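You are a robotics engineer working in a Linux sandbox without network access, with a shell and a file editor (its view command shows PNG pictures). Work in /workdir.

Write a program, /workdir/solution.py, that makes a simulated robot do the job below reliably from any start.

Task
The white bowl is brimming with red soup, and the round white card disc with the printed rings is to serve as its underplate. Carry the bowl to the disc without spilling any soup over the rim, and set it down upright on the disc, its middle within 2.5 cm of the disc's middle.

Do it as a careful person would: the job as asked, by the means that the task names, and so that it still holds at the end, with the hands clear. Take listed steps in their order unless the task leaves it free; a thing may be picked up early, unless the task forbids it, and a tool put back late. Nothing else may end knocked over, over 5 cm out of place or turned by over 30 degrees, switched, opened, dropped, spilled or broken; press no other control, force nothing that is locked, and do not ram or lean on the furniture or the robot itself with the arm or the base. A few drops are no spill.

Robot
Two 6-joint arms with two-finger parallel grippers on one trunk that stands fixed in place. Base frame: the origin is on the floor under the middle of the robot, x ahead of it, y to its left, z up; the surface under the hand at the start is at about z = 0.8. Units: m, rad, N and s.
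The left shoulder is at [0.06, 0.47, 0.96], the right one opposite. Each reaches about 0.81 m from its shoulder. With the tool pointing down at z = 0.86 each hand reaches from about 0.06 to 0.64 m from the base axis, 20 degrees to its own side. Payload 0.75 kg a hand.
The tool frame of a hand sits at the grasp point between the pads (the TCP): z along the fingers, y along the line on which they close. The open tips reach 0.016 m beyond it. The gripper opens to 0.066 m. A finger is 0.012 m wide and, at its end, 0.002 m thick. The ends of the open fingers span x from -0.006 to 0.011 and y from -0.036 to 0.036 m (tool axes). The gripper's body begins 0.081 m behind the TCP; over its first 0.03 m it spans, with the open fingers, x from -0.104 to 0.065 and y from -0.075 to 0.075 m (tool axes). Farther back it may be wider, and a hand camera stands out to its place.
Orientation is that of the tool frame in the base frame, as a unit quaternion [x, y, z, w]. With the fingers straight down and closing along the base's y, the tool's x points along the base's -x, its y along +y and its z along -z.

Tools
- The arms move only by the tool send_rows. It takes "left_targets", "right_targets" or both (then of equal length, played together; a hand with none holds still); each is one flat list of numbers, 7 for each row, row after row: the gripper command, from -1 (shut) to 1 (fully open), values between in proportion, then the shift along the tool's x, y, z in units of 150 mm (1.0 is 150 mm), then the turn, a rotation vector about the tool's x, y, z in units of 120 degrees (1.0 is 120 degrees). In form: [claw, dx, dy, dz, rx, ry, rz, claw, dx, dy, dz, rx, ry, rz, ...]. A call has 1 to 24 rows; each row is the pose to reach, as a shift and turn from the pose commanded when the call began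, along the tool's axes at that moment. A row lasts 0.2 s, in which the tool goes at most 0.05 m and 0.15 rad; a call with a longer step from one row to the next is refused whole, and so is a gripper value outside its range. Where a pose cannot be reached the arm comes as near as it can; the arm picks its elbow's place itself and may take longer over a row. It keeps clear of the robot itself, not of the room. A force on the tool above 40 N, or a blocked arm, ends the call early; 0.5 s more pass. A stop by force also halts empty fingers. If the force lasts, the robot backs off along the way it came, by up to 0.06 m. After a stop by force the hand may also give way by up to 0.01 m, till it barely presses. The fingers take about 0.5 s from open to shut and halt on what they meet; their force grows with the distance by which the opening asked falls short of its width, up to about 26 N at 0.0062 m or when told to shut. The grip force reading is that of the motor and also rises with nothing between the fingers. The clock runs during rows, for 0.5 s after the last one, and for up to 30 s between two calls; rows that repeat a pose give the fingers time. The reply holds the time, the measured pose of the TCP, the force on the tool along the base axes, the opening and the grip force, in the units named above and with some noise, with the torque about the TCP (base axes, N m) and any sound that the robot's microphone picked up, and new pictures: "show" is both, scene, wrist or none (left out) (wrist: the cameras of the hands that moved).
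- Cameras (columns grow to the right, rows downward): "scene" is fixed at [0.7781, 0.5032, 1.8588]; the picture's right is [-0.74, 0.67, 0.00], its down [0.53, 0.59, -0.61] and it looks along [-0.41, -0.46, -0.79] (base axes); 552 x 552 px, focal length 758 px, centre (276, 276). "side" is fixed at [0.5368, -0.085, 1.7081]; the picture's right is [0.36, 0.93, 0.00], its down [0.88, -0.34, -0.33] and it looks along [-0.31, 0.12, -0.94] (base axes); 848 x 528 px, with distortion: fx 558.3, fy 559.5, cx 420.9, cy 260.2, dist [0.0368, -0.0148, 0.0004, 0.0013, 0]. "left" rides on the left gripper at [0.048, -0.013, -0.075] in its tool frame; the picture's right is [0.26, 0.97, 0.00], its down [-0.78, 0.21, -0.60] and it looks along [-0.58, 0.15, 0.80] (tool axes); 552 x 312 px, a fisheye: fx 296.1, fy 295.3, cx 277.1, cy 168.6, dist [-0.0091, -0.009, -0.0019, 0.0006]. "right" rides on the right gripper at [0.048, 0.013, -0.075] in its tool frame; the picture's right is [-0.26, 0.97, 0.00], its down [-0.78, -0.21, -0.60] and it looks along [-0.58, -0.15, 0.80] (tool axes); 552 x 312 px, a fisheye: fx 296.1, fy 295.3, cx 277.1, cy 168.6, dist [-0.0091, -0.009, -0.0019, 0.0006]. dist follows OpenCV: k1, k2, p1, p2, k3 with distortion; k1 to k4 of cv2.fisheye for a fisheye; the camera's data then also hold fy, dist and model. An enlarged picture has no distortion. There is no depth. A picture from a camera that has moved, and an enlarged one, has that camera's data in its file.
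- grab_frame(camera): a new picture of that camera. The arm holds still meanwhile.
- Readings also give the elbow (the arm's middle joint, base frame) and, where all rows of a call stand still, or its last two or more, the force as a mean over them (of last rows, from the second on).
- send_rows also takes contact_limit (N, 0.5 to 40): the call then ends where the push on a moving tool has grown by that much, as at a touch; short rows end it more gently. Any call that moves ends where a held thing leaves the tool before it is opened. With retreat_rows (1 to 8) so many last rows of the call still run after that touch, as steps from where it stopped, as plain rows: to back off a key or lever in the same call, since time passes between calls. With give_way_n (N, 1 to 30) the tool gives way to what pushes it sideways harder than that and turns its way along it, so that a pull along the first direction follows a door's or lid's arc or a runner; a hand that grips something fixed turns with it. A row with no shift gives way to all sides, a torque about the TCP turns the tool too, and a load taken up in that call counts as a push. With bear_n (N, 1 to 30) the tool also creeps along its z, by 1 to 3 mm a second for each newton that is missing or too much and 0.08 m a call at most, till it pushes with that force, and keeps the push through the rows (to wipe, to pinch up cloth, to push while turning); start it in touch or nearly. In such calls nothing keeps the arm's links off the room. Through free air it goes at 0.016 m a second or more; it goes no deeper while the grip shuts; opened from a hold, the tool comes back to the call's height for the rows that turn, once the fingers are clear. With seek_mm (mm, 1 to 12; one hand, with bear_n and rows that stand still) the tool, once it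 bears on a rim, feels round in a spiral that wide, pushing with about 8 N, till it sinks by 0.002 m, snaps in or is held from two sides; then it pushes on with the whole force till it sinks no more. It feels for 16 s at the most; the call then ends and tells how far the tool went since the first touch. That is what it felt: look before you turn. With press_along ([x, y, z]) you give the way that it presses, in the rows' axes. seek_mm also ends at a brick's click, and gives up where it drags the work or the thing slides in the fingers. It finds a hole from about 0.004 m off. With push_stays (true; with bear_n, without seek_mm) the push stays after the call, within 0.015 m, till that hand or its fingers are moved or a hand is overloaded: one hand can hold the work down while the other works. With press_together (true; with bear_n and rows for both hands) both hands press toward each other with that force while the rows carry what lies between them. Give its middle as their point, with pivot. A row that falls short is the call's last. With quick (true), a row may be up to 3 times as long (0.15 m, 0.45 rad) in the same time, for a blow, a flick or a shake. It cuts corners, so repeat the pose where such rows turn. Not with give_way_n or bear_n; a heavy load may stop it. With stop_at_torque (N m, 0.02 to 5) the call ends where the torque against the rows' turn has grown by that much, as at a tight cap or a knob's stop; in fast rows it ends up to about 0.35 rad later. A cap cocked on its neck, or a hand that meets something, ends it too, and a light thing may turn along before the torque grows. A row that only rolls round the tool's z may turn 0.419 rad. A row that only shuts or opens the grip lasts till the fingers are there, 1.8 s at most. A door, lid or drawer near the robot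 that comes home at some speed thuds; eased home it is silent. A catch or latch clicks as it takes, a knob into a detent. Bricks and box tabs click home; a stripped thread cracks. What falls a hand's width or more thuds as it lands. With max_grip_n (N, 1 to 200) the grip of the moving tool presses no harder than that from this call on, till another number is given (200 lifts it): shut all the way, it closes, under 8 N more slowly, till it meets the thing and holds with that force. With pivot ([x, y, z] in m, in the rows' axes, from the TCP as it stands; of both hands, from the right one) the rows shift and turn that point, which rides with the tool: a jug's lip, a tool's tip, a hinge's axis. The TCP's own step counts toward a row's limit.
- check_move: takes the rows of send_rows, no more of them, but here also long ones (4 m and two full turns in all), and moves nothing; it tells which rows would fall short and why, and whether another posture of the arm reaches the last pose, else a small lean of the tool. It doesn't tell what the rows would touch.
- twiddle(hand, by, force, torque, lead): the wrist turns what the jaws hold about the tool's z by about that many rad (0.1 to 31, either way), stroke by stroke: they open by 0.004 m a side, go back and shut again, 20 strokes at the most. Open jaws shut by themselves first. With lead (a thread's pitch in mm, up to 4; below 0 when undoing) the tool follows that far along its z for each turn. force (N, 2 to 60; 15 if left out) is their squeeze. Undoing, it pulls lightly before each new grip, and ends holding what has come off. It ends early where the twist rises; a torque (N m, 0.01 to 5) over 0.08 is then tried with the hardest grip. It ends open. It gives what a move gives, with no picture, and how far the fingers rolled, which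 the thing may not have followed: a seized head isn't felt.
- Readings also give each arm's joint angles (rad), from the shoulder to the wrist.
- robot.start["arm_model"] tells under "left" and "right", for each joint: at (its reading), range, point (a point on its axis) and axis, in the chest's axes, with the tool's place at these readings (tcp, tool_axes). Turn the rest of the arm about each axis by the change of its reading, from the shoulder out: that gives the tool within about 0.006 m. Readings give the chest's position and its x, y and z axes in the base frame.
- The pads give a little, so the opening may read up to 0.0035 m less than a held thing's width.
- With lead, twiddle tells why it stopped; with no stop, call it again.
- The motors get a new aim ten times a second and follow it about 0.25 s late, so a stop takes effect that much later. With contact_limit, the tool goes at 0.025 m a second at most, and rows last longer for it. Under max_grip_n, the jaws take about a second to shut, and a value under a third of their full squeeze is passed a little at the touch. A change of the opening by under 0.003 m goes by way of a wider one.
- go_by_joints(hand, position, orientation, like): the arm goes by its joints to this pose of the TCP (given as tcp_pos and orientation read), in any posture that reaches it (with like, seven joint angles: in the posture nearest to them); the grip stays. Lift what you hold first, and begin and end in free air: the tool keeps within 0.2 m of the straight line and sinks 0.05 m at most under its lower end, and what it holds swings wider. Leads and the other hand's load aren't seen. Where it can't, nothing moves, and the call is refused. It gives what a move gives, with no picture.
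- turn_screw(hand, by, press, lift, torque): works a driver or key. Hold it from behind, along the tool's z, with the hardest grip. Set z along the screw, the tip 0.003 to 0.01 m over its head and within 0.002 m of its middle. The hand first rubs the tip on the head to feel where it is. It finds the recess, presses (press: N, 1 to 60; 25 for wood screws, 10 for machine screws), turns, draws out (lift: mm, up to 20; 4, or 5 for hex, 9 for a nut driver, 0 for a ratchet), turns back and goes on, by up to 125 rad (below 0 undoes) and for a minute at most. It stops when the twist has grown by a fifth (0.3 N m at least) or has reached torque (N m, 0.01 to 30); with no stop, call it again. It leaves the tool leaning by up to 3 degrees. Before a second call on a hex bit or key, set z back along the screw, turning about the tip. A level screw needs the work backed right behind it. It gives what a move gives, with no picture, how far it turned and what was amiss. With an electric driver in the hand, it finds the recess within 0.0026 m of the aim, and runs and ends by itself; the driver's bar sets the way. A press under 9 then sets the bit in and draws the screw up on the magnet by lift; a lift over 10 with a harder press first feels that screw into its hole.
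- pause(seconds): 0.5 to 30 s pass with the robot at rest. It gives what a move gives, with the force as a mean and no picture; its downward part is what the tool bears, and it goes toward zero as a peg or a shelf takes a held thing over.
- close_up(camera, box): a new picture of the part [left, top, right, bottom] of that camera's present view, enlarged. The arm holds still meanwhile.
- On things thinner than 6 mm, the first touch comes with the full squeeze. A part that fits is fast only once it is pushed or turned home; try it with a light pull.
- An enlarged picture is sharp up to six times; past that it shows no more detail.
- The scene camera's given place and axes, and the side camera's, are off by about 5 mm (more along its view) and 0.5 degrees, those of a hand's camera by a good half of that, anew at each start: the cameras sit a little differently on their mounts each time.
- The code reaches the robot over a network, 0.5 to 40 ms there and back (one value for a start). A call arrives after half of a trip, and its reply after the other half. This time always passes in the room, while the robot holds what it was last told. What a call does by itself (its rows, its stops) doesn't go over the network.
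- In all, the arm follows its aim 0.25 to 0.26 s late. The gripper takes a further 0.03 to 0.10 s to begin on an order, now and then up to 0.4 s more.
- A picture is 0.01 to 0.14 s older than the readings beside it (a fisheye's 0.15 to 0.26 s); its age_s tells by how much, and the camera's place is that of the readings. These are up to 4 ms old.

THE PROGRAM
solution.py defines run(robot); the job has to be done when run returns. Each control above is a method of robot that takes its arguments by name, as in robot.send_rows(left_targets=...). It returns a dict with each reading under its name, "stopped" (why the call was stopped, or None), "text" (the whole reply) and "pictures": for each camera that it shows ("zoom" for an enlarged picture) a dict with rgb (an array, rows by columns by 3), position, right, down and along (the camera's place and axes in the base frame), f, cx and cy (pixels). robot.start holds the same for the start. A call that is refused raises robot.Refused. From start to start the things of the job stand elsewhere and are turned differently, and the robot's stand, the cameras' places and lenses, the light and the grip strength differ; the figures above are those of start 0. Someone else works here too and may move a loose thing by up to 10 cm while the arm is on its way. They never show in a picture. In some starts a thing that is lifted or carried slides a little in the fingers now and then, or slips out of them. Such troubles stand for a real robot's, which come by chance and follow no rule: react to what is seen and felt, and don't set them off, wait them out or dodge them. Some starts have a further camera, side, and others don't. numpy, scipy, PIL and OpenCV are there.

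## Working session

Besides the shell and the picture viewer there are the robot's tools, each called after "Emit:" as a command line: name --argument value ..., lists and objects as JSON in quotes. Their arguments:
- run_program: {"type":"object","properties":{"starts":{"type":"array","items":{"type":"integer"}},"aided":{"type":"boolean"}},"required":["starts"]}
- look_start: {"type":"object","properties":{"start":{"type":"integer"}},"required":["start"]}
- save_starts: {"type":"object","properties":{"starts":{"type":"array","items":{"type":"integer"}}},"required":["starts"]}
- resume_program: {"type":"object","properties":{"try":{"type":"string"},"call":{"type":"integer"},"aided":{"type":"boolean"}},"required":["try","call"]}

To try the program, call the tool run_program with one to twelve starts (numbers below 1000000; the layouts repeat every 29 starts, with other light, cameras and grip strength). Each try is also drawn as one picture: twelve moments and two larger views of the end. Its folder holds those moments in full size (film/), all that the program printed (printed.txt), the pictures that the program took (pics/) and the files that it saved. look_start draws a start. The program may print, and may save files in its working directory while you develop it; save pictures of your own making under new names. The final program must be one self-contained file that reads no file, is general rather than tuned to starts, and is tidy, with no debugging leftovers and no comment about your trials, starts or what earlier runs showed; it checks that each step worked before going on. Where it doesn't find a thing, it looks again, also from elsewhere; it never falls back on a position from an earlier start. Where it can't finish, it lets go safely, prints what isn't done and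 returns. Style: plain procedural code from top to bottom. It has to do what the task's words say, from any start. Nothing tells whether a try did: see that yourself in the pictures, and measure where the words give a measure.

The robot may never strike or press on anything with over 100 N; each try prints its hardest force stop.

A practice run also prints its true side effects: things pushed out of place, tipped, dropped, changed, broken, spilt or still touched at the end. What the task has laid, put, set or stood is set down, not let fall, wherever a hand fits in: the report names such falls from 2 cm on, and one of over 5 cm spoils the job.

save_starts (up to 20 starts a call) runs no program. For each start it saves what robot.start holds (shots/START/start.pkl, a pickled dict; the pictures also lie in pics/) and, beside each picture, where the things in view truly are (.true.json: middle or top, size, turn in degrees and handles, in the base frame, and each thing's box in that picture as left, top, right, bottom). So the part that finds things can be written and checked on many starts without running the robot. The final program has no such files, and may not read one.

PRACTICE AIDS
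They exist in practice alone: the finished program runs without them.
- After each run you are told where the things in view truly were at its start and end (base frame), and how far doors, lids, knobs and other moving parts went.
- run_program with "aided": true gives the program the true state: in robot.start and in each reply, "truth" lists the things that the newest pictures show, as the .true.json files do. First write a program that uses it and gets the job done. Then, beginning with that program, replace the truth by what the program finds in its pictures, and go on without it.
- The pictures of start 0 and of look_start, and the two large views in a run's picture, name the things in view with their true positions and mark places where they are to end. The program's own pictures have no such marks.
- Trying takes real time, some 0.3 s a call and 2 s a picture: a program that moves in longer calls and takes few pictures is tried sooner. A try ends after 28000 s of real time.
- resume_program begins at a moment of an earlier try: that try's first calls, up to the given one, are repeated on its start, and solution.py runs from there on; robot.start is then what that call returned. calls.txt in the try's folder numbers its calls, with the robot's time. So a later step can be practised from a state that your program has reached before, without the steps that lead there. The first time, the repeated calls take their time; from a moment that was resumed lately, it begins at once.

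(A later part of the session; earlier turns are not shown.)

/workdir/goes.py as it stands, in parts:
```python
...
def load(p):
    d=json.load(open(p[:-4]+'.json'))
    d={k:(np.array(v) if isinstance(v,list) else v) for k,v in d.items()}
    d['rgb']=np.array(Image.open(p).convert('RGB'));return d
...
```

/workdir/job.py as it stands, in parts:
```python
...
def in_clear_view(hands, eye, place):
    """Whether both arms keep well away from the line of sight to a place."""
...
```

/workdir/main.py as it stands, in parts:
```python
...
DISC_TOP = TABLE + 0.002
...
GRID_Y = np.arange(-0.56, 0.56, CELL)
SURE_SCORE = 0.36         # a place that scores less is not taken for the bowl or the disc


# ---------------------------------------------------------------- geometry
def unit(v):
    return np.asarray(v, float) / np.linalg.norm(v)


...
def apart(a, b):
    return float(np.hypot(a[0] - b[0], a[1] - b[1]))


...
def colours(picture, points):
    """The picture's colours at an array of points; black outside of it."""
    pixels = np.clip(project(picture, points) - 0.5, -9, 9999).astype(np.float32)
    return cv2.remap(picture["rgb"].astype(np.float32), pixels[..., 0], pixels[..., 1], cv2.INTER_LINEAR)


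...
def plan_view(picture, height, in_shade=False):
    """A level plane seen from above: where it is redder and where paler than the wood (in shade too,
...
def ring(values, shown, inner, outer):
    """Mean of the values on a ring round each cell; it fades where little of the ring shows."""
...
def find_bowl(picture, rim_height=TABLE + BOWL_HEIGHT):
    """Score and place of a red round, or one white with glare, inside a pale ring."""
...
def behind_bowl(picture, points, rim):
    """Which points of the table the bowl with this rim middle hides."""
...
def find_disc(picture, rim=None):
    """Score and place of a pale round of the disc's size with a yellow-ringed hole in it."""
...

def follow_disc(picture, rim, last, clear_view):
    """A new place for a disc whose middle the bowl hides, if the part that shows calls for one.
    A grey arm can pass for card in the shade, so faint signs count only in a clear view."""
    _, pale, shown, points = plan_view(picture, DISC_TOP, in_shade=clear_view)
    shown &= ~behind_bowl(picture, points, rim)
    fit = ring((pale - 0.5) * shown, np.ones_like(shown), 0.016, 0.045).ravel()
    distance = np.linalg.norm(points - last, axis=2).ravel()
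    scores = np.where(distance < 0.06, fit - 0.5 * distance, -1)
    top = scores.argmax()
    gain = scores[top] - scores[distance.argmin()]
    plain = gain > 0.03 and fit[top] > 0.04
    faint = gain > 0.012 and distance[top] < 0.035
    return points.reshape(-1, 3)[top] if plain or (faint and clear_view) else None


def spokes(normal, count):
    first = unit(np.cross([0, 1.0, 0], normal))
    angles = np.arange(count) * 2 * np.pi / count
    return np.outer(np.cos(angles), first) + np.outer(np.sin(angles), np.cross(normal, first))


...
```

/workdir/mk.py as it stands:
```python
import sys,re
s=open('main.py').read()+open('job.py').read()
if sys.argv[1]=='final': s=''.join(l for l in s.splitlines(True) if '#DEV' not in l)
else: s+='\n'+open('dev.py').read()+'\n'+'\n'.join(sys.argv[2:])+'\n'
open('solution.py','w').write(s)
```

View /workdir/v/pv2.png

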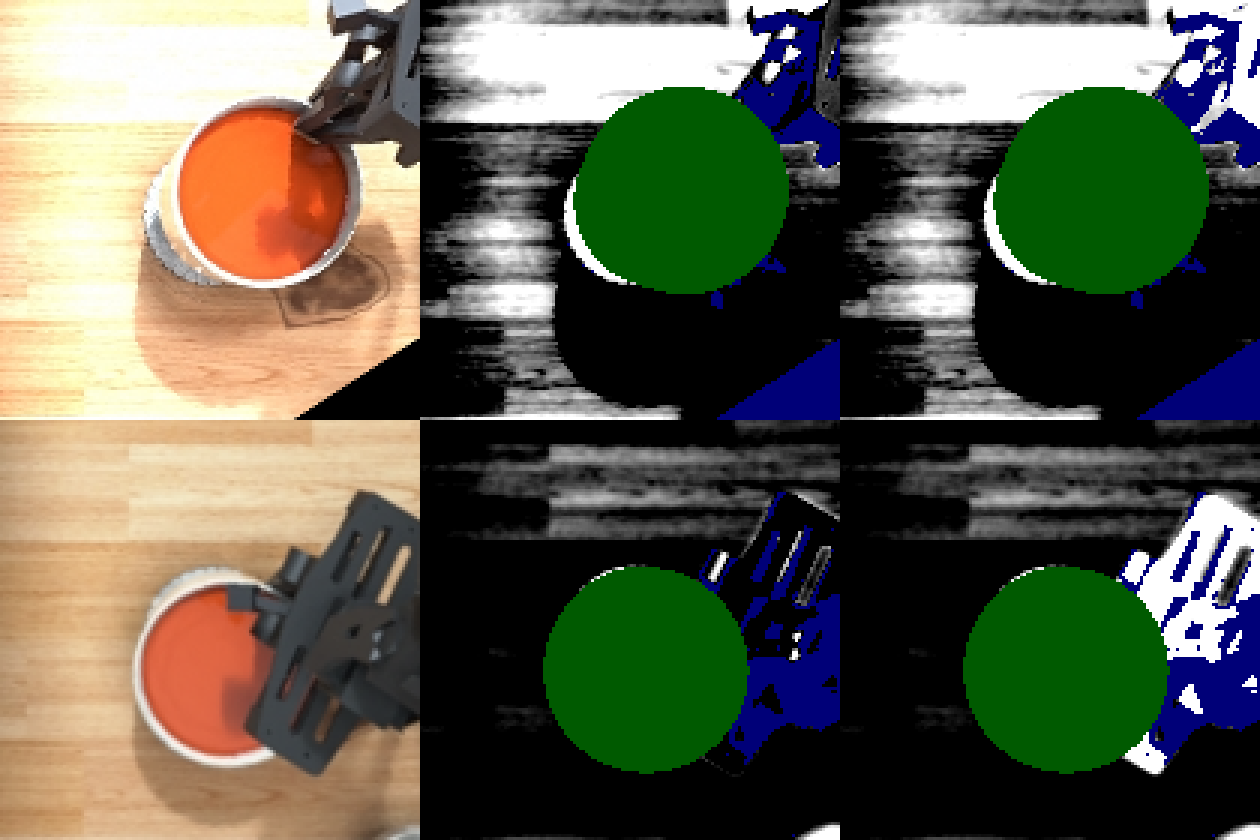

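View /workdir/runs/049_start151/pics/076_scene.png

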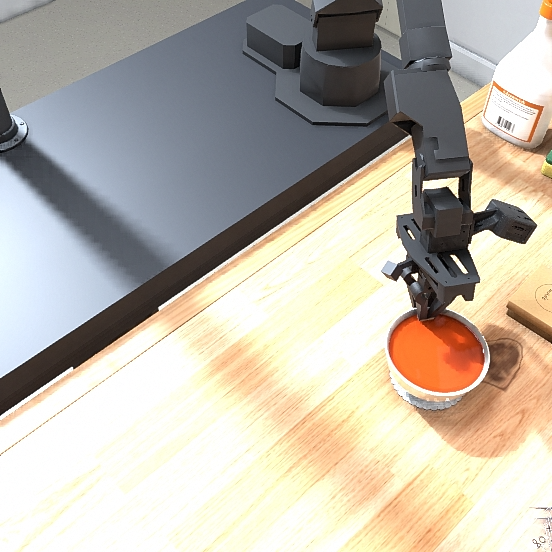

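```bash
cd /workdir && cat goes.py | head -30; python3 seat3.py 049_start148 049_start149 049_start150 049_start152 049_start153 049_start154 049_start156 049_start157 049_start158 049_start159 049_start160; cat fol9.py
```

```text
import sys,glob,json,os,numpy as np,cv2
import solution_a as S
from PIL import Image
def load(p):
    d=json.load(open(p[:-4]+'.json'))
    d={k:(np.array(v) if isinstance(v,list) else v) for k,v in d.items()}
    d['rgb']=np.array(Image.open(p).convert('RGB'));return d
if __name__=='__main__':
  for d in sorted(sum([glob.glob('runs/%s*'%a) for a in sys.argv[1:]],[])):
    P=[p for p in sorted(glob.glob(d+'/pics/*.png')) if not os.path.basename(p).startswith('000')]
    seq=[];goes=[]
    for p in P:
        n=os.path.basename(p)[:-4].split('_')
        if n[1] in('left','right'):
            j=json.load(open(p[:-4]+'.json'));z=j['position'][2]
            if z>0.985 and (not goes or len(goes[-1])>1): goes.append([])
            if goes: goes[-1].append((n[0],n[1],p))
    print(d[5:],'side' if glob.glob(d+'/pics/000_side.png') else 'NOSIDE',[(g[0][1][0],g[0][0],len(g)) for g in goes])
049_start148 
   l010: 1 2 2 3 4 7 8 9 5 9 6 9 9 8 3 3 3 3
049_start149 
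   r009: 3 4 3 4 5 10 7 8 9 7 3 2 2 
   l092: -0 -0 0 1 3 3 4 8 9 8 8 9 5 3 1 1 1
049_start150 
   r009: -0 ? ? ? 16 19 ? 24 ? ? 15 8!5@070 4 3 
   l093: 0 -1 -0 -0 0 0 2 4 4 8 10 9 7 8 3 1 1 1
049_start152 
   l010: -1 -1 -0 0!10@036 1 1 4 6 8 10 9 10 9 9 9 8 5 3 3 3 3 4
049_start153 
   r008: 1 -2 -1 1 3 6 9 8 7 7 9 9 6 2 -2 -2 -2 
   l106: 0 -0 3 5 6 5 4!13@148 5 5 0 -0 -1 
   l176: 0 1 3 4 5 6 7 1!14@221 1 0 0
049_start154 
   l009: -0 -2 -1 -1 2 3 7 8 9 8 8 6 8 6 6 2 -0 -0 -0
049_start156 
   r009: 1 2 4 8 8 7 9 8 8 8 7 9 5 2 2 2 
   l109: -1 -1 -1 0 2 6 9 7 8 9 6 2 0 -0 -0
049_start157 
   l009: 1 1 -0!6@033 1 1 2 4 8 9 9 7 8 6 9 7 2 2 1
049_start158 
   l009: -0 1 1 1 2 4 7 6 9 8 8 9 4 4 4 4 4
049_start159 
   r009: 0 1 1 3 6 8 5 7 3 2 1 1 
   l086: 2 3 5 4 7 9 8 2 2 2 2
049_start160 
   l010: 0 2 3 5 4 6 7 4 11 7 9 11 10 8 9 6 3 1 2 2
import glob,os,numpy as np,final_d as S,pickle,types
from goes import load
from multiprocessing import Pool
st=pickle.load(open('shots/0/start.pkl','rb'));R=types.SimpleNamespace(start=st)
H=[S.new_hand(R,s) for s in('left','right')]
for h in H:
    h['position']=np.array([0.33,0.42*h['sign'],1.1]);h['rotation']=S.FINGERS_DOWN
    a=S.inverse(h,h['position'],S.FINGERS_DOWN,h['angles'])
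    mv,sh=np.eye(3),np.zeros(3)
    for ax,pt,ch in list(zip(h['axes'],h['points'],a-h['home'][0]))[:2]:
        J=S.turn(ax*ch);sh=sh+mv@(pt-J@pt);mv=mv@J
    h['reply']={h['side']+'_elbow':list(mv@h['points'][2]+sh)}
def gap(eye,place):
    P=[]
    for h in H:
        w=h['position']-S.WRIST*h['rotation'][:,2];J=[h['shoulder'],h['reply'][h['side']+'_elbow'],w,h['position']]
        P+=[np.linspace(a,b,6) for a,b in zip(J,J[1:])]
    return np.linalg.norm(np.cross(np.vstack(P)-eye,S.unit(place-eye)),axis=1).min()
def one(d):
    o=[]
    for cam in('scene','side'):
        ps=sorted(glob.glob(d+'/pics/*_%s.png'%cam))[1:];last=None
        if not ps: continue
        for p in ps[-2::-1]:
            P=load(p);sb,rim=S.find_bowl(P,0.857);sd,disc=S.find_disc(P,rim if sb>0.36 else None)
            if sd>0.36: last=disc;break
        p=ps[-1] if '249' not in d else d+'/pics/'+('183_scene.png' if cam=='scene' else '184_side.png')
        P=load(p);sb,rim=S.find_bowl(P)
        if last is None or sb<0.36 or S.apart(rim,last)>0.11: continue
        c=S.in_clear_view(H,P['position'],last)
        r=[S.follow_disc(P,rim,last,k) for k in(c,True)]
        o.append((d[5:],cam,gap(P['position'],last),c,*[(0,S.apart(last,rim)*1e3) if x is None else (S.apart(x,last)*1e3,S.apart(x,rim)*1e3) for x in r]))
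    return o
if __name__=='__main__':
    print([np.round(h['reply'][h['side']+'_elbow'],3) for h in H])
    D=sorted(glob.glob('runs/03[125678]_*')+glob.glob('runs/04[1234]_*'))
    A=sum(Pool(4).map(one,D),[]);pickle.dump(A,open('fol9.pkl','wb'))
    print(len(A),'clear',sum(a[3] for a in A))
    print('not clear:');[print('  %s %s gap %.2f'%a[:3],np.round(a[4]),np.round(a[5])) for a in sorted(A,key=lambda a:a[2]) if a[2]<0.27]
    print('largest moves');[print('  %s %s gap %.2f'%a[:3],np.round(a[4])) for a in sorted(A,key=lambda a:-a[4][0])[:8]]
    print('largest misses');[print('  %s %s gap %.2f'%a[:3],np.round(a[4])) for a in sorted(A,key=lambda a:-a[4][1])[:8]]
```

View /workdir/runs/049_start153/film.png

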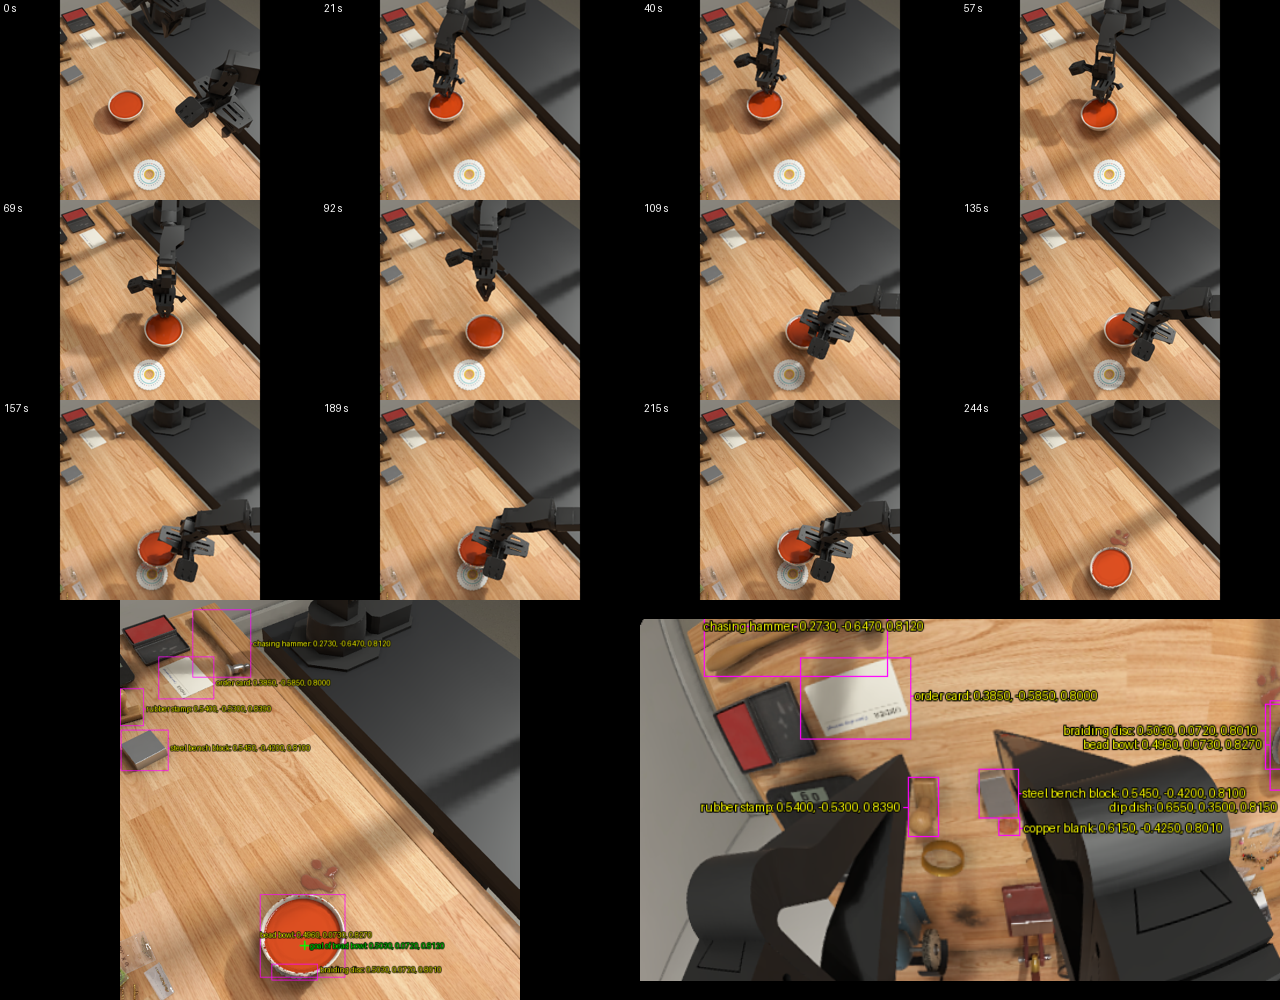

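```bash
cd /workdir && cat seat4.py; python3 seat4.py 049_start153 2>&1 | tail -45
```

```text
import sys,glob,os,numpy as np,final_d as S
from goes import load
d=glob.glob('runs/%s*'%sys.argv[1])[0];rel=None
for p in sorted(glob.glob(d+'/pics/*.png')):
    n=os.path.basename(p)[:-4].split('_')
    if n[0]=='000' or n[1] not in('left','right'): continue
    P=load(p);A=np.stack([P['right'],P['down'],P['along']],1)
    if P['position'][2]>0.985: rel=None;k=0;continue
    k+=1
    if rel is None or k<3:
        sc,c=S.find_bowl(P)
        if sc>0.3 or rel is None: last=c
        g={'centre':last,'normal':S.UP,'up':S.UP,'depth':S.SOUP_DEPTH};sp0=(0.02,0.05,0.01,2e-4)
        f=S.fit_bowl(P,g,sp0,(0.016,0.008,0.004,0.002))
    else:
        g={'centre':P['position']+A@rel[0],'normal':A@rel[1],'up':A@rel[2],'depth':rel[3]}
        f=S.best_fit([S.fit_bowl(P,g,sp,sn) for sp,sn in(((0.003,0.02,0.05,1e-5),(0.012,0.005,0.002)),((0.015,0.08,0.05,1e-5),(0.02,0.01,0.005,0.002)))],10)
    if not f: print(n[0],'?');continue
    last=f['centre'];rel=(A.T@(f['centre']-P['position']),A.T@f['normal'],A.T@f['up'],f['depth'])
    print(n[0],n[1][0],'n',f['soup_points'],f['rim_points'],'c',(f['centre']*1e3).round().astype(int),'seat',(rel[0]*1e3).round(1),'normal',np.degrees(f['normal'][:2]).round(1),'up',np.degrees(f['up'][:2]).round(1),'tilt',np.degrees((f['normal']-f['up'])[:2]).round(1),'d%.1f'%(f['depth']*1e3),'camz %.1f'%(P['position'][2]*1e3))
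014 r n 54 45 c [ 455 -171  844] seat [ 52.  -16.3  76.5] normal [ 3.  -3.6] up [ 3.  -3.6] tilt [ 0. -0.] d5.3 camz 913.1
017 r n 55 42 c [ 455 -171  844] seat [ 52.4 -18.1  75.1] normal [ 3.2 -3.8] up [ 3.1 -3.6] tilt [ 0.1 -0.2] d5.3 camz 913.5
030 r n 44 49 c [ 459 -177  843] seat [ 50.6 -18.1  89.3] normal [ 3.  -3.6] up [ 2.9 -3.9] tilt [0.1 0.4] d5.3 camz 915.3
033 r n 46 49 c [ 458 -177  843] seat [ 50.7 -18.4  89.8] normal [ 3.7 -3.1] up [ 2.9 -3.8] tilt [0.8 0.7] d5.3 camz 916.8
037 r n 43 49 c [ 460 -175  845] seat [ 51.  -19.   90.2] normal [ 3.5 -3. ] up [ 2.9 -3.7] tilt [0.6 0.6] d5.3 camz 918.3
040 r n 42 49 c [ 461 -174  848] seat [ 50.9 -18.7  90.2] normal [ 3.2 -3.6] up [ 2.9 -3.9] tilt [0.2 0.3] d5.3 camz 920.3
044 r n 43 50 c [ 460 -174  850] seat [ 50.9 -18.8  90.3] normal [ 3.4 -3.5] up [ 2.9 -3.8] tilt [0.5 0.3] d5.3 camz 923.0
047 r n 44 49 c [ 460 -174  853] seat [ 50.9 -18.9  90.5] normal [ 3.4 -3.6] up [ 2.9 -3.9] tilt [0.5 0.3] d5.3 camz 926.5
052 r n 42 49 c [ 449 -143  853] seat [ 50.9 -18.6  90.4] normal [ 2.9 -4. ] up [ 3.1 -3.8] tilt [-0.2 -0.3] d5.3 camz 925.4
057 r n 44 50 c [ 440 -113  852] seat [ 50.9 -18.5  90.4] normal [ 3.4 -3.7] up [ 3.5 -3.7] tilt [-0.2  0. ] d5.3 camz 924.5
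062 r n 42 38 c [430 -81 851] seat [ 50.8 -18.4  90.3] normal [ 3.6 -3.3] up [ 3.8 -3.5] tilt [-0.2  0.3] d5.3 camz 923.8
067 r n 42 38 c [422 -51 852] seat [ 50.9 -18.4  90.5] normal [ 3.6 -2.7] up [ 3.9 -3.3] tilt [-0.2  0.6] d5.3 camz 925.0
072 r n 42 37 c [409 -20 853] seat [ 50.8 -18.2  90.6] normal [ 4.1 -3.2] up [ 4.2 -3.4] tilt [-0.1  0.2] d5.3 camz 925.6
077 r n 42 35 c [408 -20 850] seat [ 50.8 -18.4  90.4] normal [ 4.  -2.9] up [ 4.2 -3.1] tilt [-0.2  0.2] d5.3 camz 922.1
081 r n 42 31 c [408 -20 846] seat [ 50.8 -18.4  90.3] normal [ 3.9 -2.5] up [ 4.3 -3.1] tilt [-0.4  0.6] d5.3 camz 918.4
084 r n 42 31 c [407 -19 842] seat [ 50.8 -18.4  90.4] normal [ 4.3 -3. ] up [ 4.2 -3.1] tilt [0.1 0.1] d5.3 camz 915.4
088 r n 43 32 c [407 -18 842] seat [ 50.7 -18.1  90.2] normal [ 4.1 -3.2] up [ 4.3 -3.2] tilt [-0.2 -0. ] d5.3 camz 914.9
091 r n 43 32 c [408 -17 842] seat [ 50.8 -18.2  90.3] normal [ 3.7 -3.5] up [ 4.1 -3.3] tilt [-0.4 -0.2] d5.3 camz 914.7
108 l n 65 54 c [400  -2 852] seat [-48.2 -44.7 128.8] normal [1.1 1.6] up [1.3 1.6] tilt [-0.1 -0. ] d5.7 camz 967.6
112 l n 55 50 c [401  -2 852] seat [-54.2 -18.1  80.4] normal [1.  1.3] up [1.  1.4] tilt [-0.  -0.2] d5.3 camz 922.6
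114 l n 55 46 c [400  -2 852] seat [-51.1 -17.2  79.4] normal [0.9 1.2] up [1.1 1.5] tilt [-0.1 -0.3] d5.3 camz 922.0
128 l n 38 45 c [401  -3 853] seat [-53.1 -19.5  84.4] normal [1.3 0.8] up [0.7 1.8] tilt [ 0.6 -1. ] d5.3 camz 918.7
131 l n 37 44 c [403  -5 856] seat [-53.  -19.1  84.6] normal [1.5 0.9] up [1.1 1.9] tilt [ 0.4 -1. ] d5.3 camz 920.5
135 l n 36 45 c [403  -7 858] seat [-53.1 -19.3  84.5] normal [1.4 1.6] up [1.1 1.8] tilt [ 0.3 -0.2] d5.3 camz 922.2
138 l n 37 44 c [403  -6 858] seat [-53.  -19.2  84.7] normal [1.5 1.5] up [1.1 2. ] tilt [ 0.5 -0.5] d5.3 camz 923.3
143 l n 37 46 c [428  16 857] seat [-53.  -19.1  84.9] normal [1.3 1.4] up [1.  2.1] tilt [ 0.3 -0.7] d5.3 camz 922.3
148 l n 19 33 c [462  32 856] seat [-53.6 -25.9  97.7] normal [-0.5  3. ] up [1.3 1.1] tilt [-1.8  1.8] d5.3 camz 933.7
150 l n 36 40 c [462  32 857] seat [-53.5 -25.8  97. ] normal [-0.2  2.7] up [1.4 1.6] tilt [-1.5  1. ] d5.3 camz 933.9
152 l n 36 39 c [461  32 858] seat [-53.4 -25.6  96.6] normal [0.2 2.6] up [1.7 1.5] tilt [-1.5  1.1] d5.3 camz 934.1
156 l n 33 36 c [458  35 853] seat [-53.4 -25.3  95.2] normal [-0.7  2. ] up [1.5 1.5] tilt [-2.2  0.4] d5.3 camz 929.2
159 l n 36 39 c [452  38 852] seat [-53.4 -24.5  94. ] normal [-1.1  1.2] up [1.3 1.7] tilt [-2.4 -0.5] d5.3 camz 930.3
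162 l n 36 39 c [452  37 852] seat [-53.5 -24.7  94.8] normal [-0.7  0.9] up [1.3 1.6] tilt [-2.  -0.8] d5.3 camz 930.8
179 l n 60 45 c [451  36 852] seat [-51.1 -46.5 126.5] normal [0.4 1.3] up [1.1 1.7] tilt [-0.7 -0.4] d5.8 camz 965.6
182 l n 54 47 c [451  37 853] seat [-52.3 -17.6  80.3] normal [0.2 0.6] up [0.9 1.4] tilt [-0.7 -0.8] d5.6 camz 921.7
195 l n 33 40 c [452  39 853] seat [-52.7 -18.5  86. ] normal [-0.2  0.4] up [0.9 1.7] tilt [-1.1 -1.3] d5.6 camz 918.6
198 l n 37 42 c [451  40 854] seat [-52.7 -18.6  86.4] normal [0.8 0. ] up [1.  1.7] tilt [-0.1 -1.7] d5.6 camz 920.9
201 l n 38 38 c [450  34 856] seat [-52.8 -19.   86.2] normal [1.4 1.1] up [1.1 1.6] tilt [ 0.3 -0.5] d5.6 camz 922.5
204 l n 38 40 c [449  33 857] seat [-52.7 -18.6  86.2] normal [2.  1.7] up [1.4 1.8] tilt [ 0.6 -0.1] d5.6 camz 923.8
208 l n 37 41 c [450  34 858] seat [-52.8 -19.   86.4] normal [1.4 1.4] up [1.1 1.7] tilt [ 0.3 -0.4] d5.6 camz 924.6
211 l n 36 38 c [450  33 859] seat [-52.8 -19.   86.1] normal [1.6 1.5] up [1.3 1.5] tilt [ 0.3 -0.1] d5.6 camz 925.7
216 l n 37 43 c [472  56 859] seat [-52.8 -19.1  86.5] normal [1.4 1.5] up [1.1 1.7] tilt [ 0.4 -0.2] d5.6 camz 926.8
221 l n 36 39 c [499  77 853] seat [-52.1 -28.8  98. ] normal [0.2 2. ] up [1.1 1.8] tilt [-1.   0.1] d5.6 camz 934.1
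223 l n 36 40 c [499  77 853] seat [-52.2 -28.9  98. ] normal [0.1 2. ] up [1.  1.9] tilt [-0.9  0.1] d5.6 camz 934.3
226 l n 36 39 c [498  77 853] seat [-52.3 -28.4  97.7] normal [0.1 2.6] up [1.1 2. ] tilt [-0.9  0.6] d5.6 camz 933.9
229 l n 36 38 c [499  77 853] seat [-52.3 -28.3  97.7] normal [0.3 2.8] up [1.2 2.1] tilt [-1.   0.7] d5.6 camz 934.0
```

```bash
cd /workdir && cat dev.py; grep -n "#DEV" main.py job.py
```

```text
import pickle
ZOOM = False
def say(*a): print(' '.join(' '.join(map(str,a)).split()),file=open('log.txt','a'))
def tru(r,name='bead bowl'): return next((t for t in r.get('truth',[]) if t['name']==name),None)
LAST={}
def grab(robot, camera):
    r=robot.grab_frame(camera=camera);LAST['r']=r
    return r["pictures"][camera]
def report_look(robot,camera,b,d,sight):
    s=['look',camera,'b%.2f'%b[0],(b[1][:2]*1e3).round().astype(int),'d%.2f'%d[0],(d[1][:2]*1e3).round().astype(int),'sh',(sight['shift'][:2]*1e3).round().astype(int)]
    for nm,x in(('bead bowl',b),('braiding disc',d)):
        t=tru(LAST['r'],nm)
        if t: s+=['e'+nm[1],((x[1]-t['centre'])[:2]*1e3).round().astype(int)]
    say(*s)
def report(tag, hand, bowl, zoom=False, look=False):
    r=hand['reply'];R=hand['rotation'];n=hand['side']
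    if look and 'truth' in hand['robot'].start: grab(hand['robot'],n)
    t=tru(LAST.get('r',{}))
    s=['%-5s'%tag,n[0],'t%.0f'%r['clock'],'z%.1f'%(hand['position'][2]*1e3),'el%.0f'%np.degrees(hand['angles'][2]),'lag',np.degrees(hand['command']-hand['angles']).round(1)[[1,2,4]],'F%.0f'%(np.linalg.norm(r[n+'_contact_force'])),'op%.1f/%.0f'%(r[n+'_opening']*1e3,r[n+'_finger_force'])]
    if bowl: s+=['| n',bowl['soup_points'],bowl['rim_points'],'tilt',np.degrees(R.T@(bowl['normal']-bowl['up'])).round(1)[:2],'c',(R.T@(bowl['centre']-hand['position'])*1e3).round(1),np.degrees(R.T@bowl['normal']).round(1)[:2],'at',(bowl['centre']*1e3).round().astype(int)]
    if t: s+=['|',np.round(np.array(t['centre'])*1e3).astype(int),t['tilt'],t['yaw']]
    say(*s)
    pickle.dump((tag,{k:v for k,v in r.items() if k not in('text','pictures','truth')},bowl and dict(bowl),{k:(v.copy() if isinstance(v,np.ndarray) else v) for k,v in hand.items() if k not in('robot','reply')},t),open('log.pkl','ab'))

def log_sweep(hand,begin,goal,ways,lag,j0,done):
    r=hand['reply'];n=hand['side']
    pickle.dump(dict(side=n,loaded=hand['loaded'],t=r['clock'],begin=begin,goal=goal,ways=ways,lag=lag,j0=j0,j1=np.array(r[n+'_joint angles']),end=hand['angles'],command=hand['command'],F=np.array(r[n+'_contact_force']),done=done,z=hand['position'][2]),open('sweeps.pkl','ab'))
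main.py:178:    if not done: say("STOPPED", reply["stopped"], [l for l in reply["text"].splitlines() if "out of reach" in l])  #DEV
main.py:213:    dev_j = np.array(hand["reply"][hand["side"] + "_joint angles"])  #DEV
main.py:215:        log_sweep(hand, begin, goal, ways, lag, dev_j, False)  #DEV
main.py:220:    log_sweep(hand, begin, goal, ways, lag, dev_j, True)  #DEV
job.py:21:        dev_bowl = (score, rim)  #DEV
job.py:28:        report_look(robot, camera, dev_bowl, (score, disc), sight)  #DEV
job.py:34:            if disc is not None: say("FOLLOWED", camera, ((disc - sight["disc"]) * 1e3).round())  #DEV
job.py:95:    say("standing", round(score, 2), place.round(3), [f and (f["soup_points"], f["rim_points"]) for f in fits])  #DEV
job.py:113:        report("h%.0f" % (height * 1e3), hand, bowl)  #DEV
job.py:124:        report("down", hand, bowl)  #DEV
job.py:139:    report("touch", hand, None, look=True)  #DEV
job.py:145:    report("laid", hand, None, look=True)  #DEV
job.py:178:    if len(fits) > 1: say("refits", [f and (f["soup_points"], f["rim_points"]) for f in fits])  #DEV
job.py:256:            say("GRIP GAVE")  #DEV
job.py:264:            report("lift", hand, bowl, True)  #DEV
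job.py:272:            say("plan", planned.round(3), stop)  #DEV
job.py:277:        report("carry", hand, bowl, True)  #DEV
job.py:291:        report("lower", hand, bowl, True)  #DEV
job.py:301:        report("open", hand, None, True, look=True)  #DEV
job.py:330:        report("held", hand, bowl, True)  #DEV
job.py:344:        say("SURVEY", bowl.round(3), disc.round(3), "miss %.1f" % (miss * 1e3))  #DEV
```

```bash
cd /workdir && nproc && ls runs | cut -d_ -f1 | uniq -c | awk '{printf "%s:%s ",$2,$1}'; echo; for r in $(ls runs | cut -d_ -f1 | uniq | tail -20); do d=$(ls -d runs/${r}_* | head -1); echo $r $(md5sum < $d/solution.py | cut -c1-6) $(ls -d runs/${r}_* | sed 's/.*start//' | tr '\n' ' '); done; md5sum final_?.py | cut -c1-6,33-
```

```text
2
003:1 004:1 005:1 006:1 007:1 008:1 009:6 010:1 011:1 012:1 013:2 014:1 015:2 016:2 017:2 018:2 019:2 020:2 021:3 022:8 023:12 024:1 025:1 026:1 027:6 028:8 029:1 030:4 031:12 032:12 033:1 034:6 035:12 036:12 037:1 038:6 039:1 040:1 041:6 042:12 043:12 044:12 045:4 046:12 047:1 048:3 049:12 
030 5effb4 40 49 50 58
031 55d0a3 60 61 62 63 64 65 66 67 68 69 70 71
032 55d0a3 72 73 74 75 76 77 78 79 80 81 82 83
033 4bad65 75
034 b94cb3 17 68 74 75 79 82
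035 faeb9e 84 85 86 87 88 89 90 91 92 93 94 95
036 faeb9e 100 101 102 103 104 105 106 107 96 97 98 99
037 3990fc 104
038 ce2223 17 46 68 74 75 79
039 c5761b 17
040 3303dc 17
041 f4f348 104 133 162 17 75 79
042 243cdd 108 109 110 111 112 113 114 115 116 117 118 119
043 243cdd 120 121 122 123 124 125 126 127 128 129 130 131
044 243cdd 132 134 135 136 137 155 161 191 220 249 278 307
045 6027dc 115 117 220 249
046 21a4b3 138 139 140 141 142 143 144 145 146 147 166 336
047 4a8a52 144
048 8cdf7d 108 118 144
049 3204fc 148 149 150 151 152 153 154 156 157 158 159 160
55d0a3  final_a.py
faeb9e  final_b.py
243cdd  final_c.py
21a4b3  final_d.py
3204fc  final_e.py
```

```bash
cd /workdir && cp main.py main_e.py && cp job.py job_e.py && sed -n 1,45p job.py
```

```text
# ---------------------------------------------------------------- keeping track

def in_clear_view(hands, eye, place):
    """Whether both arms keep well away from the line of sight to a place."""
    points = []
    for hand in hands:
        wrist = hand["position"] - WRIST * hand["rotation"][:, 2]
        joints = [hand["shoulder"], hand["reply"][hand["side"] + "_elbow"], wrist, hand["position"]]
        points += [np.linspace(a, b, 6) for a, b in zip(joints, joints[1:])]
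    return np.linalg.norm(np.cross(np.vstack(points) - eye, unit(place - eye)), axis=1).min() > 0.22


def look_round(hands, sights, held=None, lifted=0.0, also=()):
    """Note in 'sights' where each camera sees bowl and disc. A held bowl tells each camera's
    'shift' against the hand. Returns whether the disc's middle was seen."""
    robot, seen = hands[0]["robot"], False
    for camera in [name for name in ("scene", "side") if name in robot.start["pictures"]] + list(also):
        sight = sights.setdefault(camera, {"bowl": None, "disc": None, "shift": np.zeros(3)})
        picture = grab(robot, camera)
        score, rim = find_bowl(picture, TABLE + BOWL_HEIGHT + lifted)
        dev_bowl = (score, rim)  #DEV
        sight["bowl"] = rim = rim if score > SURE_SCORE else None
        if held is not None:
            if rim is not None and apart(rim, held + sight["shift"]) < 0.03:
                sight["shift"] = rim - held
            rim = np.r_[(held + sight["shift"])[:2], TABLE + BOWL_HEIGHT + lifted]
        score, disc = find_disc(picture, rim)
        report_look(robot, camera, dev_bowl, (score, disc), sight)  #DEV
        if score > SURE_SCORE:
            seen = True
        elif sight["bowl"] is not None and sight["disc"] is not None and apart(sight["bowl"], sight["disc"]) < 0.11:
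            clear = in_clear_view(hands, picture["position"], sight["disc"])
            disc = follow_disc(picture, sight["bowl"], sight["disc"], clear)
            if disc is not None: say("FOLLOWED", camera, ((disc - sight["disc"]) * 1e3).round())  #DEV
        else:
            disc = None
        if disc is not None:
            if any(other["disc"] is not None and apart(disc, other["disc"]) > (0.015 if other is sight else 0.04)
                   for other in sights.values()):
                forget(sights, "disc")
            sight["disc"] = disc
    return seen


def forget(sights, thing):
```

```bash
cd /workdir && (OMP_NUM_THREADS=1 OPENBLAS_NUM_THREADS=1 python3 seat3.py 031_ 032_ 035_ 036_ 042_ 043_ 044_ 046_ > slides_all.txt 2>&1 &) 
python3 - <<'EOF'
s=open('main.py').read()
old=s[s.index('def follow_disc('):s.index('def spokes(')]
new='''def pale_ground(picture, rim, disc):
    """Where the table looks pale though neither disc nor bowl is there, as wood does in a glare."""
    _, pale, shown, points = plan_view(picture, DISC_TOP)
    ground = shown & (pale > 0.3) & (np.linalg.norm(points - disc, axis=2) > 0.05)
    return ground if rim is None else ground & ~behind_bowl(picture, points, rim)


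def follow_disc(picture, sight, clear_view):
    """A new place for a disc whose middle the bowl hides, if the part that shows calls for one.
    A grey arm can pass for card in the shade, so faint signs count only in a clear view."""
    _, pale, shown, points = plan_view(picture, DISC_TOP, in_shade=clear_view)
    shown &= ~behind_bowl(picture, points, sight["bowl"]) & ~(sight["pale ground"] & (pale > 0.5))
    fit = ring((pale - 0.5) * shown, np.ones_like(shown), 0.016, 0.045).ravel()
    distance = np.linalg.norm(points - sight["disc"], axis=2).ravel()
    scores = np.where(distance < 0.06, fit - 0.5 * distance, -1)
    top = scores.argmax()
    gain = scores[top] - scores[distance.argmin()]
    plain = gain > 0.03 and fit[top] > 0.04
    faint = gain > 0.012 and distance[top] < 0.035
    return points.reshape(-1, 3)[top] if plain or (faint and clear_view) else None


'''
open('main.py','w').write(s.replace(old,new))
j=open('job.py').read()
j=j.replace('''        sight = sights.setdefault(camera, {"bowl": None, "disc": None, "shift": np.zeros(3)})
''','''        sight = sights.setdefault(camera, {"bowl": None, "disc": None, "shift": np.zeros(3),
                                           "pale ground": False, "guesses": 0})
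''')
j=j.replace('''            seen = True
        elif sight["bowl"] is not None and sight["disc"] is not None and apart(sight["bowl"], sight["disc"]) < 0.11:
            clear = in_clear_view(hands, picture["position"], sight["disc"])
            disc = follow_disc(picture, sight["bowl"], sight["disc"], clear)
''','''            seen = True
            sight["pale ground"] |= pale_ground(picture, rim, disc)
        elif covers_disc(sight) and sight["guesses"] < MOST_GUESSES:
            disc = follow_disc(picture, sight, in_clear_view(hands, picture["position"], sight["disc"]))
            sight["guesses"] += disc is not None
''')
j=j.replace('''def look_round(''','''def covers_disc(sight):
    return sight["bowl"] is not None and sight["disc"] is not None and apart(sight["bowl"], sight["disc"]) < 0.11


def look_round(''')
open('job.py','w').write(j)
s=open('main.py').read()
s=s.replace('''is not taken for the bowl or the disc
''','''is not taken for the bowl or the disc
MOST_GUESSES = 3          # so often may one camera shift a half-hidden disc
''')
open('main.py','w').write(s)
EOF
python3 mk.py final && cp solution.py cand.py && cp final_e.py solution.py
cat > fol10.py <<'EOF'
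# replay every stored unaided run through the disc tracking, old and new
import glob,os,sys,numpy as np,cand as S,final_e as E,pickle
from goes import load
def one(d):
    o=[]
    for cam in('scene','side'):
        ps=sorted(glob.glob(d+'/pics/*_%s.png'%cam),key=lambda p:int(os.path.basename(p).split('_')[0]))[1:]
        if '151' in d: ps=ps[:16]
        sight={"bowl":None,"disc":None,"pale ground":False}
        for k,p in enumerate(ps):
            final=k==len(ps)-1 and '151' not in d
            P=load(p);sb,rim=S.find_bowl(P,0.851 if final or k==0 else 0.857);sight['bowl']=rim=rim if sb>0.36 else None
            sd,disc=S.find_disc(P,rim)
            if sd>0.36: sight['disc']=disc;sight['pale ground']|=S.pale_ground(P,rim,disc)
            elif S.covers_disc(sight):
                clear=final and cam=='scene'
                a=E.follow_disc(P,rim,sight['disc'],clear);b=S.follow_disc(P,sight,clear)
                f=lambda x:None if x is None else tuple(((x-sight['disc'])[:2]*1e3).round().astype(int).tolist())
                o.append((d[5:],os.path.basename(p),clear,f(a),f(b)))
    return o
if __name__=='__main__':
    n=0
    for d in sorted(sum([glob.glob('runs/%s*'%a) for a in sys.argv[1:]],[])):
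        for r in one(d):
            n+=1
            if r[3] or r[4]: print(*r,flush=True)
    print(n,'looks')
EOF
OMP_NUM_THREADS=1 python3 fol10.py 049_ 046_
```

```text
046_start138 181_scene.png True (2, -4) (2, -4)
046_start141 196_scene.png True (3, 3) (3, 3)
046_start142 183_scene.png True (1, -5) (1, -5)
046_start145 180_scene.png True (3, -3) (3, -3)
046_start147 097_scene.png True (2, -4) (2, -4)
046_start166 130_scene.png True (0, -4) (0, -4)
049_start150 185_scene.png True (4, -5) (4, -5)
049_start151 076_scene.png False (-60, 3) None
049_start151 096_scene.png False (-60, 5) None
049_start151 116_scene.png False (-59, 5) None
049_start154 113_scene.png True (1, -3) (1, -3)
049_start156 192_scene.png True (-1, -3) (-1, -3)
049_start160 119_scene.png True (1, -3) (1, -3)
160 looks
```

```bash
cd /workdir && while pgrep -f seat3.py >/dev/null; do sleep 5; done; grep -c start slides_all.txt; awk '/start/{n=$1} /!/{print n, $0}' slides_all.txt | cut -c1-190
```

```text
96
031_start61    l009: -1 0 -1!5@022 -0!9@035 -0 0 3 6 9 7 5 8 6 11 10 5 2 2 2
031_start62    r009: 0 -1 ? 0!9@036 1 2 3 7 11 6 8 7 1 0 0 
031_start63    r009: -0 ? -3!8@034 -2 -2 -1 1 3 7 10 10 6 1 -2 -3 -3 
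031_start65    l010: 1 1 2 5 6 ? 1!19@052 1 1 
031_start67    l009: -0 -1 -1 -0 -0 3 7 8 9 -1!11@063 -1 -1 
031_start67    l086: -0 -1 -0 0 2 4 5 -2!12@130 -1 -1 
031_start70    l009: 2 2 3 5 6 9 -0!11@050 -0 -0 
032_start74    l009: -1 -2 -2 -2 -0 1 4 3 6 -0!9@059 -1 -1 
032_start74    l082: -1 ? -2!8@107 -2 -1 -0 2 1 5 7 12 9 8 4 3 -1 -2 -2
032_start75    r009: 0 1 1 1 2 5 7 9 9 -0!12@064 -0 -0 -1 
032_start77    r008: -1 0 2 6 7 7 -0!8@053 -1 -1 -2 
032_start82    l009: 1 1 5 7 11 0!15@050 0 1 -0 2 1 0 
032_start82    l084: 0 -1 -1 0 2 3 5 6 10 12 7!9@141 6 6 1 1 1 
035_start87    l009: 0 -1 0 0 2 1!10@044 1 -0 0 -0 
035_start91    l090: 0 2 0!7@117 -0 1 -1 -1 -1 
035_start93    l009: -1 -0 0 1 3 5 6!8@049 -1 -1 -1 
035_start93    l075: -0 -0 -1 -1!6@103 0 3 4 7 6 9 8 8 3 6 9 7 4 1 1 1
042_start110    l110: 0 0 0!8@135 1 1 2 6 4 11 5 9 8 3 3 3
042_start112    l097: 0 1 0!6@110 2!10@123 -0 2 6 8 8 9 10 6 2 1 1
042_start115    l010: 1 2 0!7@023 0!8@036 1 1 4 10 2 8 7 10 9 10 10 10 7 6 2 -1 -1 -1
043_start120    r009: 2 3 3 3 6 5 3!7@052 2 2 1 
043_start122    l009: ? 5 1!5@035 3 5 9 8 8 9 10 6 8 8 3 2 2
043_start125    l009: -0 1 -0!10@033 0 1 4 8 10 8 8 8 9 10 8 2 2 1
043_start127    l109: 0 1 4 7 7 5!4@147 8 8 -2!19@162 -1 2 0 1 1
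043_start131    l099: -0 0 -0!7@112 -2!11@125 -1 -0 2 3 8 8 8 9 7 4 1 0 0
044_start137    l010: 1 1 2 2 6 6 7 10 6 11 12 9 6!4@080 7 6 11 2 1 1
044_start155    r009: 1 -1 -0 3 5 10 9 -1!9@055 -2 -3 -3 
044_start155    r081: -0 0 1 1 5 6 8 3!7@126 -2 -1 -2 
044_start161    l009: -1 ? -0!9@034 3 5 4 8 8 5 8 2 -1 -1 -1
044_start220    r009: 0 1 2 4 7 6 -2!11@054 -2 -2 -2 
044_start220    l092: 0 1 1 1 1 2 3 6 5 7 5 6 9 2!4@168 1 1 0
044_start278    l092: 1 1 1 2 3 4 6 -0!13@136 0 1 0 
044_start307    r009: -0 0 0 1 3 3 8 -0!11@054 -0 -1 -1 
046_start145    l009: 0 -1 -0 1 3 6 8 7 10 -1!9@062 -1 -1 -1 
046_start146    r009: -0 0 3 6 8 6 9 3!5@057 7 6 8 6 8 4 1 0 0 
```

```bash
cd /workdir && cat > pud.py <<'EOF'
import sys,glob,os,numpy as np,cv2,cand as S
from goes import load
T=[]
for d,n in(('049_start153',148),('046_start145',62),('032_start75',64)):
    ps=sorted(glob.glob('runs/%s/pics/*.png'%d))
    fix=[p for p in ps if p.endswith(('side.png'))];num=lambda p:int(os.path.basename(p)[:3])
    before=[p for p in fix if num(p)<n];after=[p for p in fix if num(p)>n]
    b0=S.find_bowl(load(before[-1]),0.857)[1];b1=S.find_bowl(load(after[0]))[1]
    H=load([p for p in ps if num(p)==n][0]);side=[p for p in ps if num(p)==n][0].split('_')[-1][:-4]
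    sh=np.array([0.06,0.47 if side=='left' else -0.47])
    print(d,b0.round(3),b1.round(3),side)
    for cam in('side','scene'):
        P=load([p for p in ps if p.endswith(cam+'.png')][-1])
        xs=b1[0]+np.arange(-160,160)*1e-3;ys=b1[1]+np.arange(-160,160)*1e-3
        pts=np.stack(np.broadcast_arrays(xs[:,None],ys[None,:],0.8),-1);im=np.ascontiguousarray(S.colours(P,pts).astype(np.uint8))
        px=lambda q:(int((q[1]-ys[0])*1e3),int((q[0]-xs[0])*1e3))
        cv2.circle(im,px(b0),60,(0,0,255),1);cv2.circle(im,px(b1),60,(0,160,0),1)
        cv2.circle(im,px(b1[:2]+0.056*S.unit(sh-b1[:2])),5,(0,0,0),-1)
        T.append(cv2.resize(im,(420,420)))
cv2.imwrite('v/pud.png',np.vstack([np.hstack(T[0::2]),np.hstack(T[1::2])])[...,::-1])
EOF
python3 pud.py; python3 seat4.py 046_start145 | sed -n 8,16p;  python3 seat4.py 032_start75 | sed -n 8,16p
```

```text
049_start153 [0.429 0.01  0.857] [0.453 0.033 0.851] left
046_start145 [ 0.341 -0.011  0.857] [ 0.379 -0.003  0.851] left
032_start75 [ 0.48  -0.036  0.857] [ 0.47  -0.008  0.851] right
044 l n 32 43 c [274 -27 854] seat [-53.5 -23.   89.4] normal [ 1.4 -1.5] up [ 0.9 -1. ] tilt [ 0.4 -0.5] d5.4 camz 926.1
047 l n 32 42 c [274 -26 857] seat [-53.5 -22.9  89.5] normal [ 1.3 -1.5] up [ 0.9 -1. ] tilt [ 0.4 -0.6] d5.4 camz 928.3
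052 l n 33 43 c [308 -16 856] seat [-53.5 -23.   89.3] normal [ 1.6 -1.6] up [ 1. -1.] tilt [ 0.6 -0.6] d5.4 camz 927.4
057 l n 32 43 c [344  -6 858] seat [-53.8 -23.8  89.6] normal [ 1.1 -1. ] up [ 0.6 -1. ] tilt [ 0.5 -0. ] d5.4 camz 930.1
062 l n 25 32 c [383   3 848] seat [-53.7 -27.   98.1] normal [ 1.5 -0.1] up [ 0.1 -2.2] tilt [1.4 2.1] d5.4 camz 927.4
065 l n 31 33 c [383   2 848] seat [-53.7 -27.   97.9] normal [ 1.6 -0.2] up [ 1.1 -0.8] tilt [0.5 0.5] d5.4 camz 927.5
068 l n 31 34 c [384   2 848] seat [-53.8 -27.1  97.6] normal [1.1 0.3] up [ 0.9 -0.8] tilt [0.2 1. ] d5.4 camz 926.7
072 l n 31 36 c [384   1 847] seat [-53.9 -27.2  97.1] normal [0.4 0.1] up [ 0.8 -1.1] tilt [-0.4  1.2] d5.4 camz 926.0
089 l n 56 53 c [384   1 847] seat [-53.1 -49.9 125. ] normal [ 0.7 -1.2] up [ 1.  -1.2] tilt [-0.2  0. ] d5.7 camz 962.6
045 r n 36 38 c [516 -81 856] seat [ 54.  -20.3  85.9] normal [-2.8  3. ] up [-3.2  2.9] tilt [0.5 0.1] d5.3 camz 918.2
049 r n 37 34 c [517 -81 859] seat [ 54.2 -20.1  86.3] normal [-3.   2.7] up [-3.3  2.6] tilt [0.3 0. ] d5.3 camz 920.6
054 r n 33 35 c [499 -55 860] seat [ 53.6 -19.8  85.8] normal [-3.4  2.3] up [-3.4  2.5] tilt [-0.  -0.2] d5.3 camz 921.7
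059 r n 34 27 c [479 -28 860] seat [ 53.6 -19.8  85.9] normal [-3.5  2.1] up [-3.6  2.2] tilt [ 0.1 -0.1] d5.3 camz 921.8
064 r n 35 31 c [470   0 851] seat [ 54.6 -25.7  97. ] normal [-5.2  2.4] up [-4.   2.5] tilt [-1.2 -0.1] d5.3 camz 923.8
067 r n 35 32 c [470   0 851] seat [ 54.7 -25.7  97.2] normal [-5.1  2.2] up [-4.   2.4] tilt [-1.2 -0.2] d5.3 camz 923.8
070 r n 34 28 c [468   0 851] seat [ 54.8 -25.1  96.9] normal [-5.1  1.6] up [-4.   2.2] tilt [-1.1 -0.6] d5.3 camz 923.9
074 r n 36 28 c [468   1 851] seat [ 54.7 -25.5  97.1] normal [-5.1  1.5] up [-4.   2.1] tilt [-1.1 -0.6] d5.3 camz 923.6
091 l n 59 63 c [473  -7 854] seat [-53.  -45.9 125.6] normal [0.3 1.7] up [0.7 1.7] tilt [-0.4 -0. ] d5.7 camz 967.2
```

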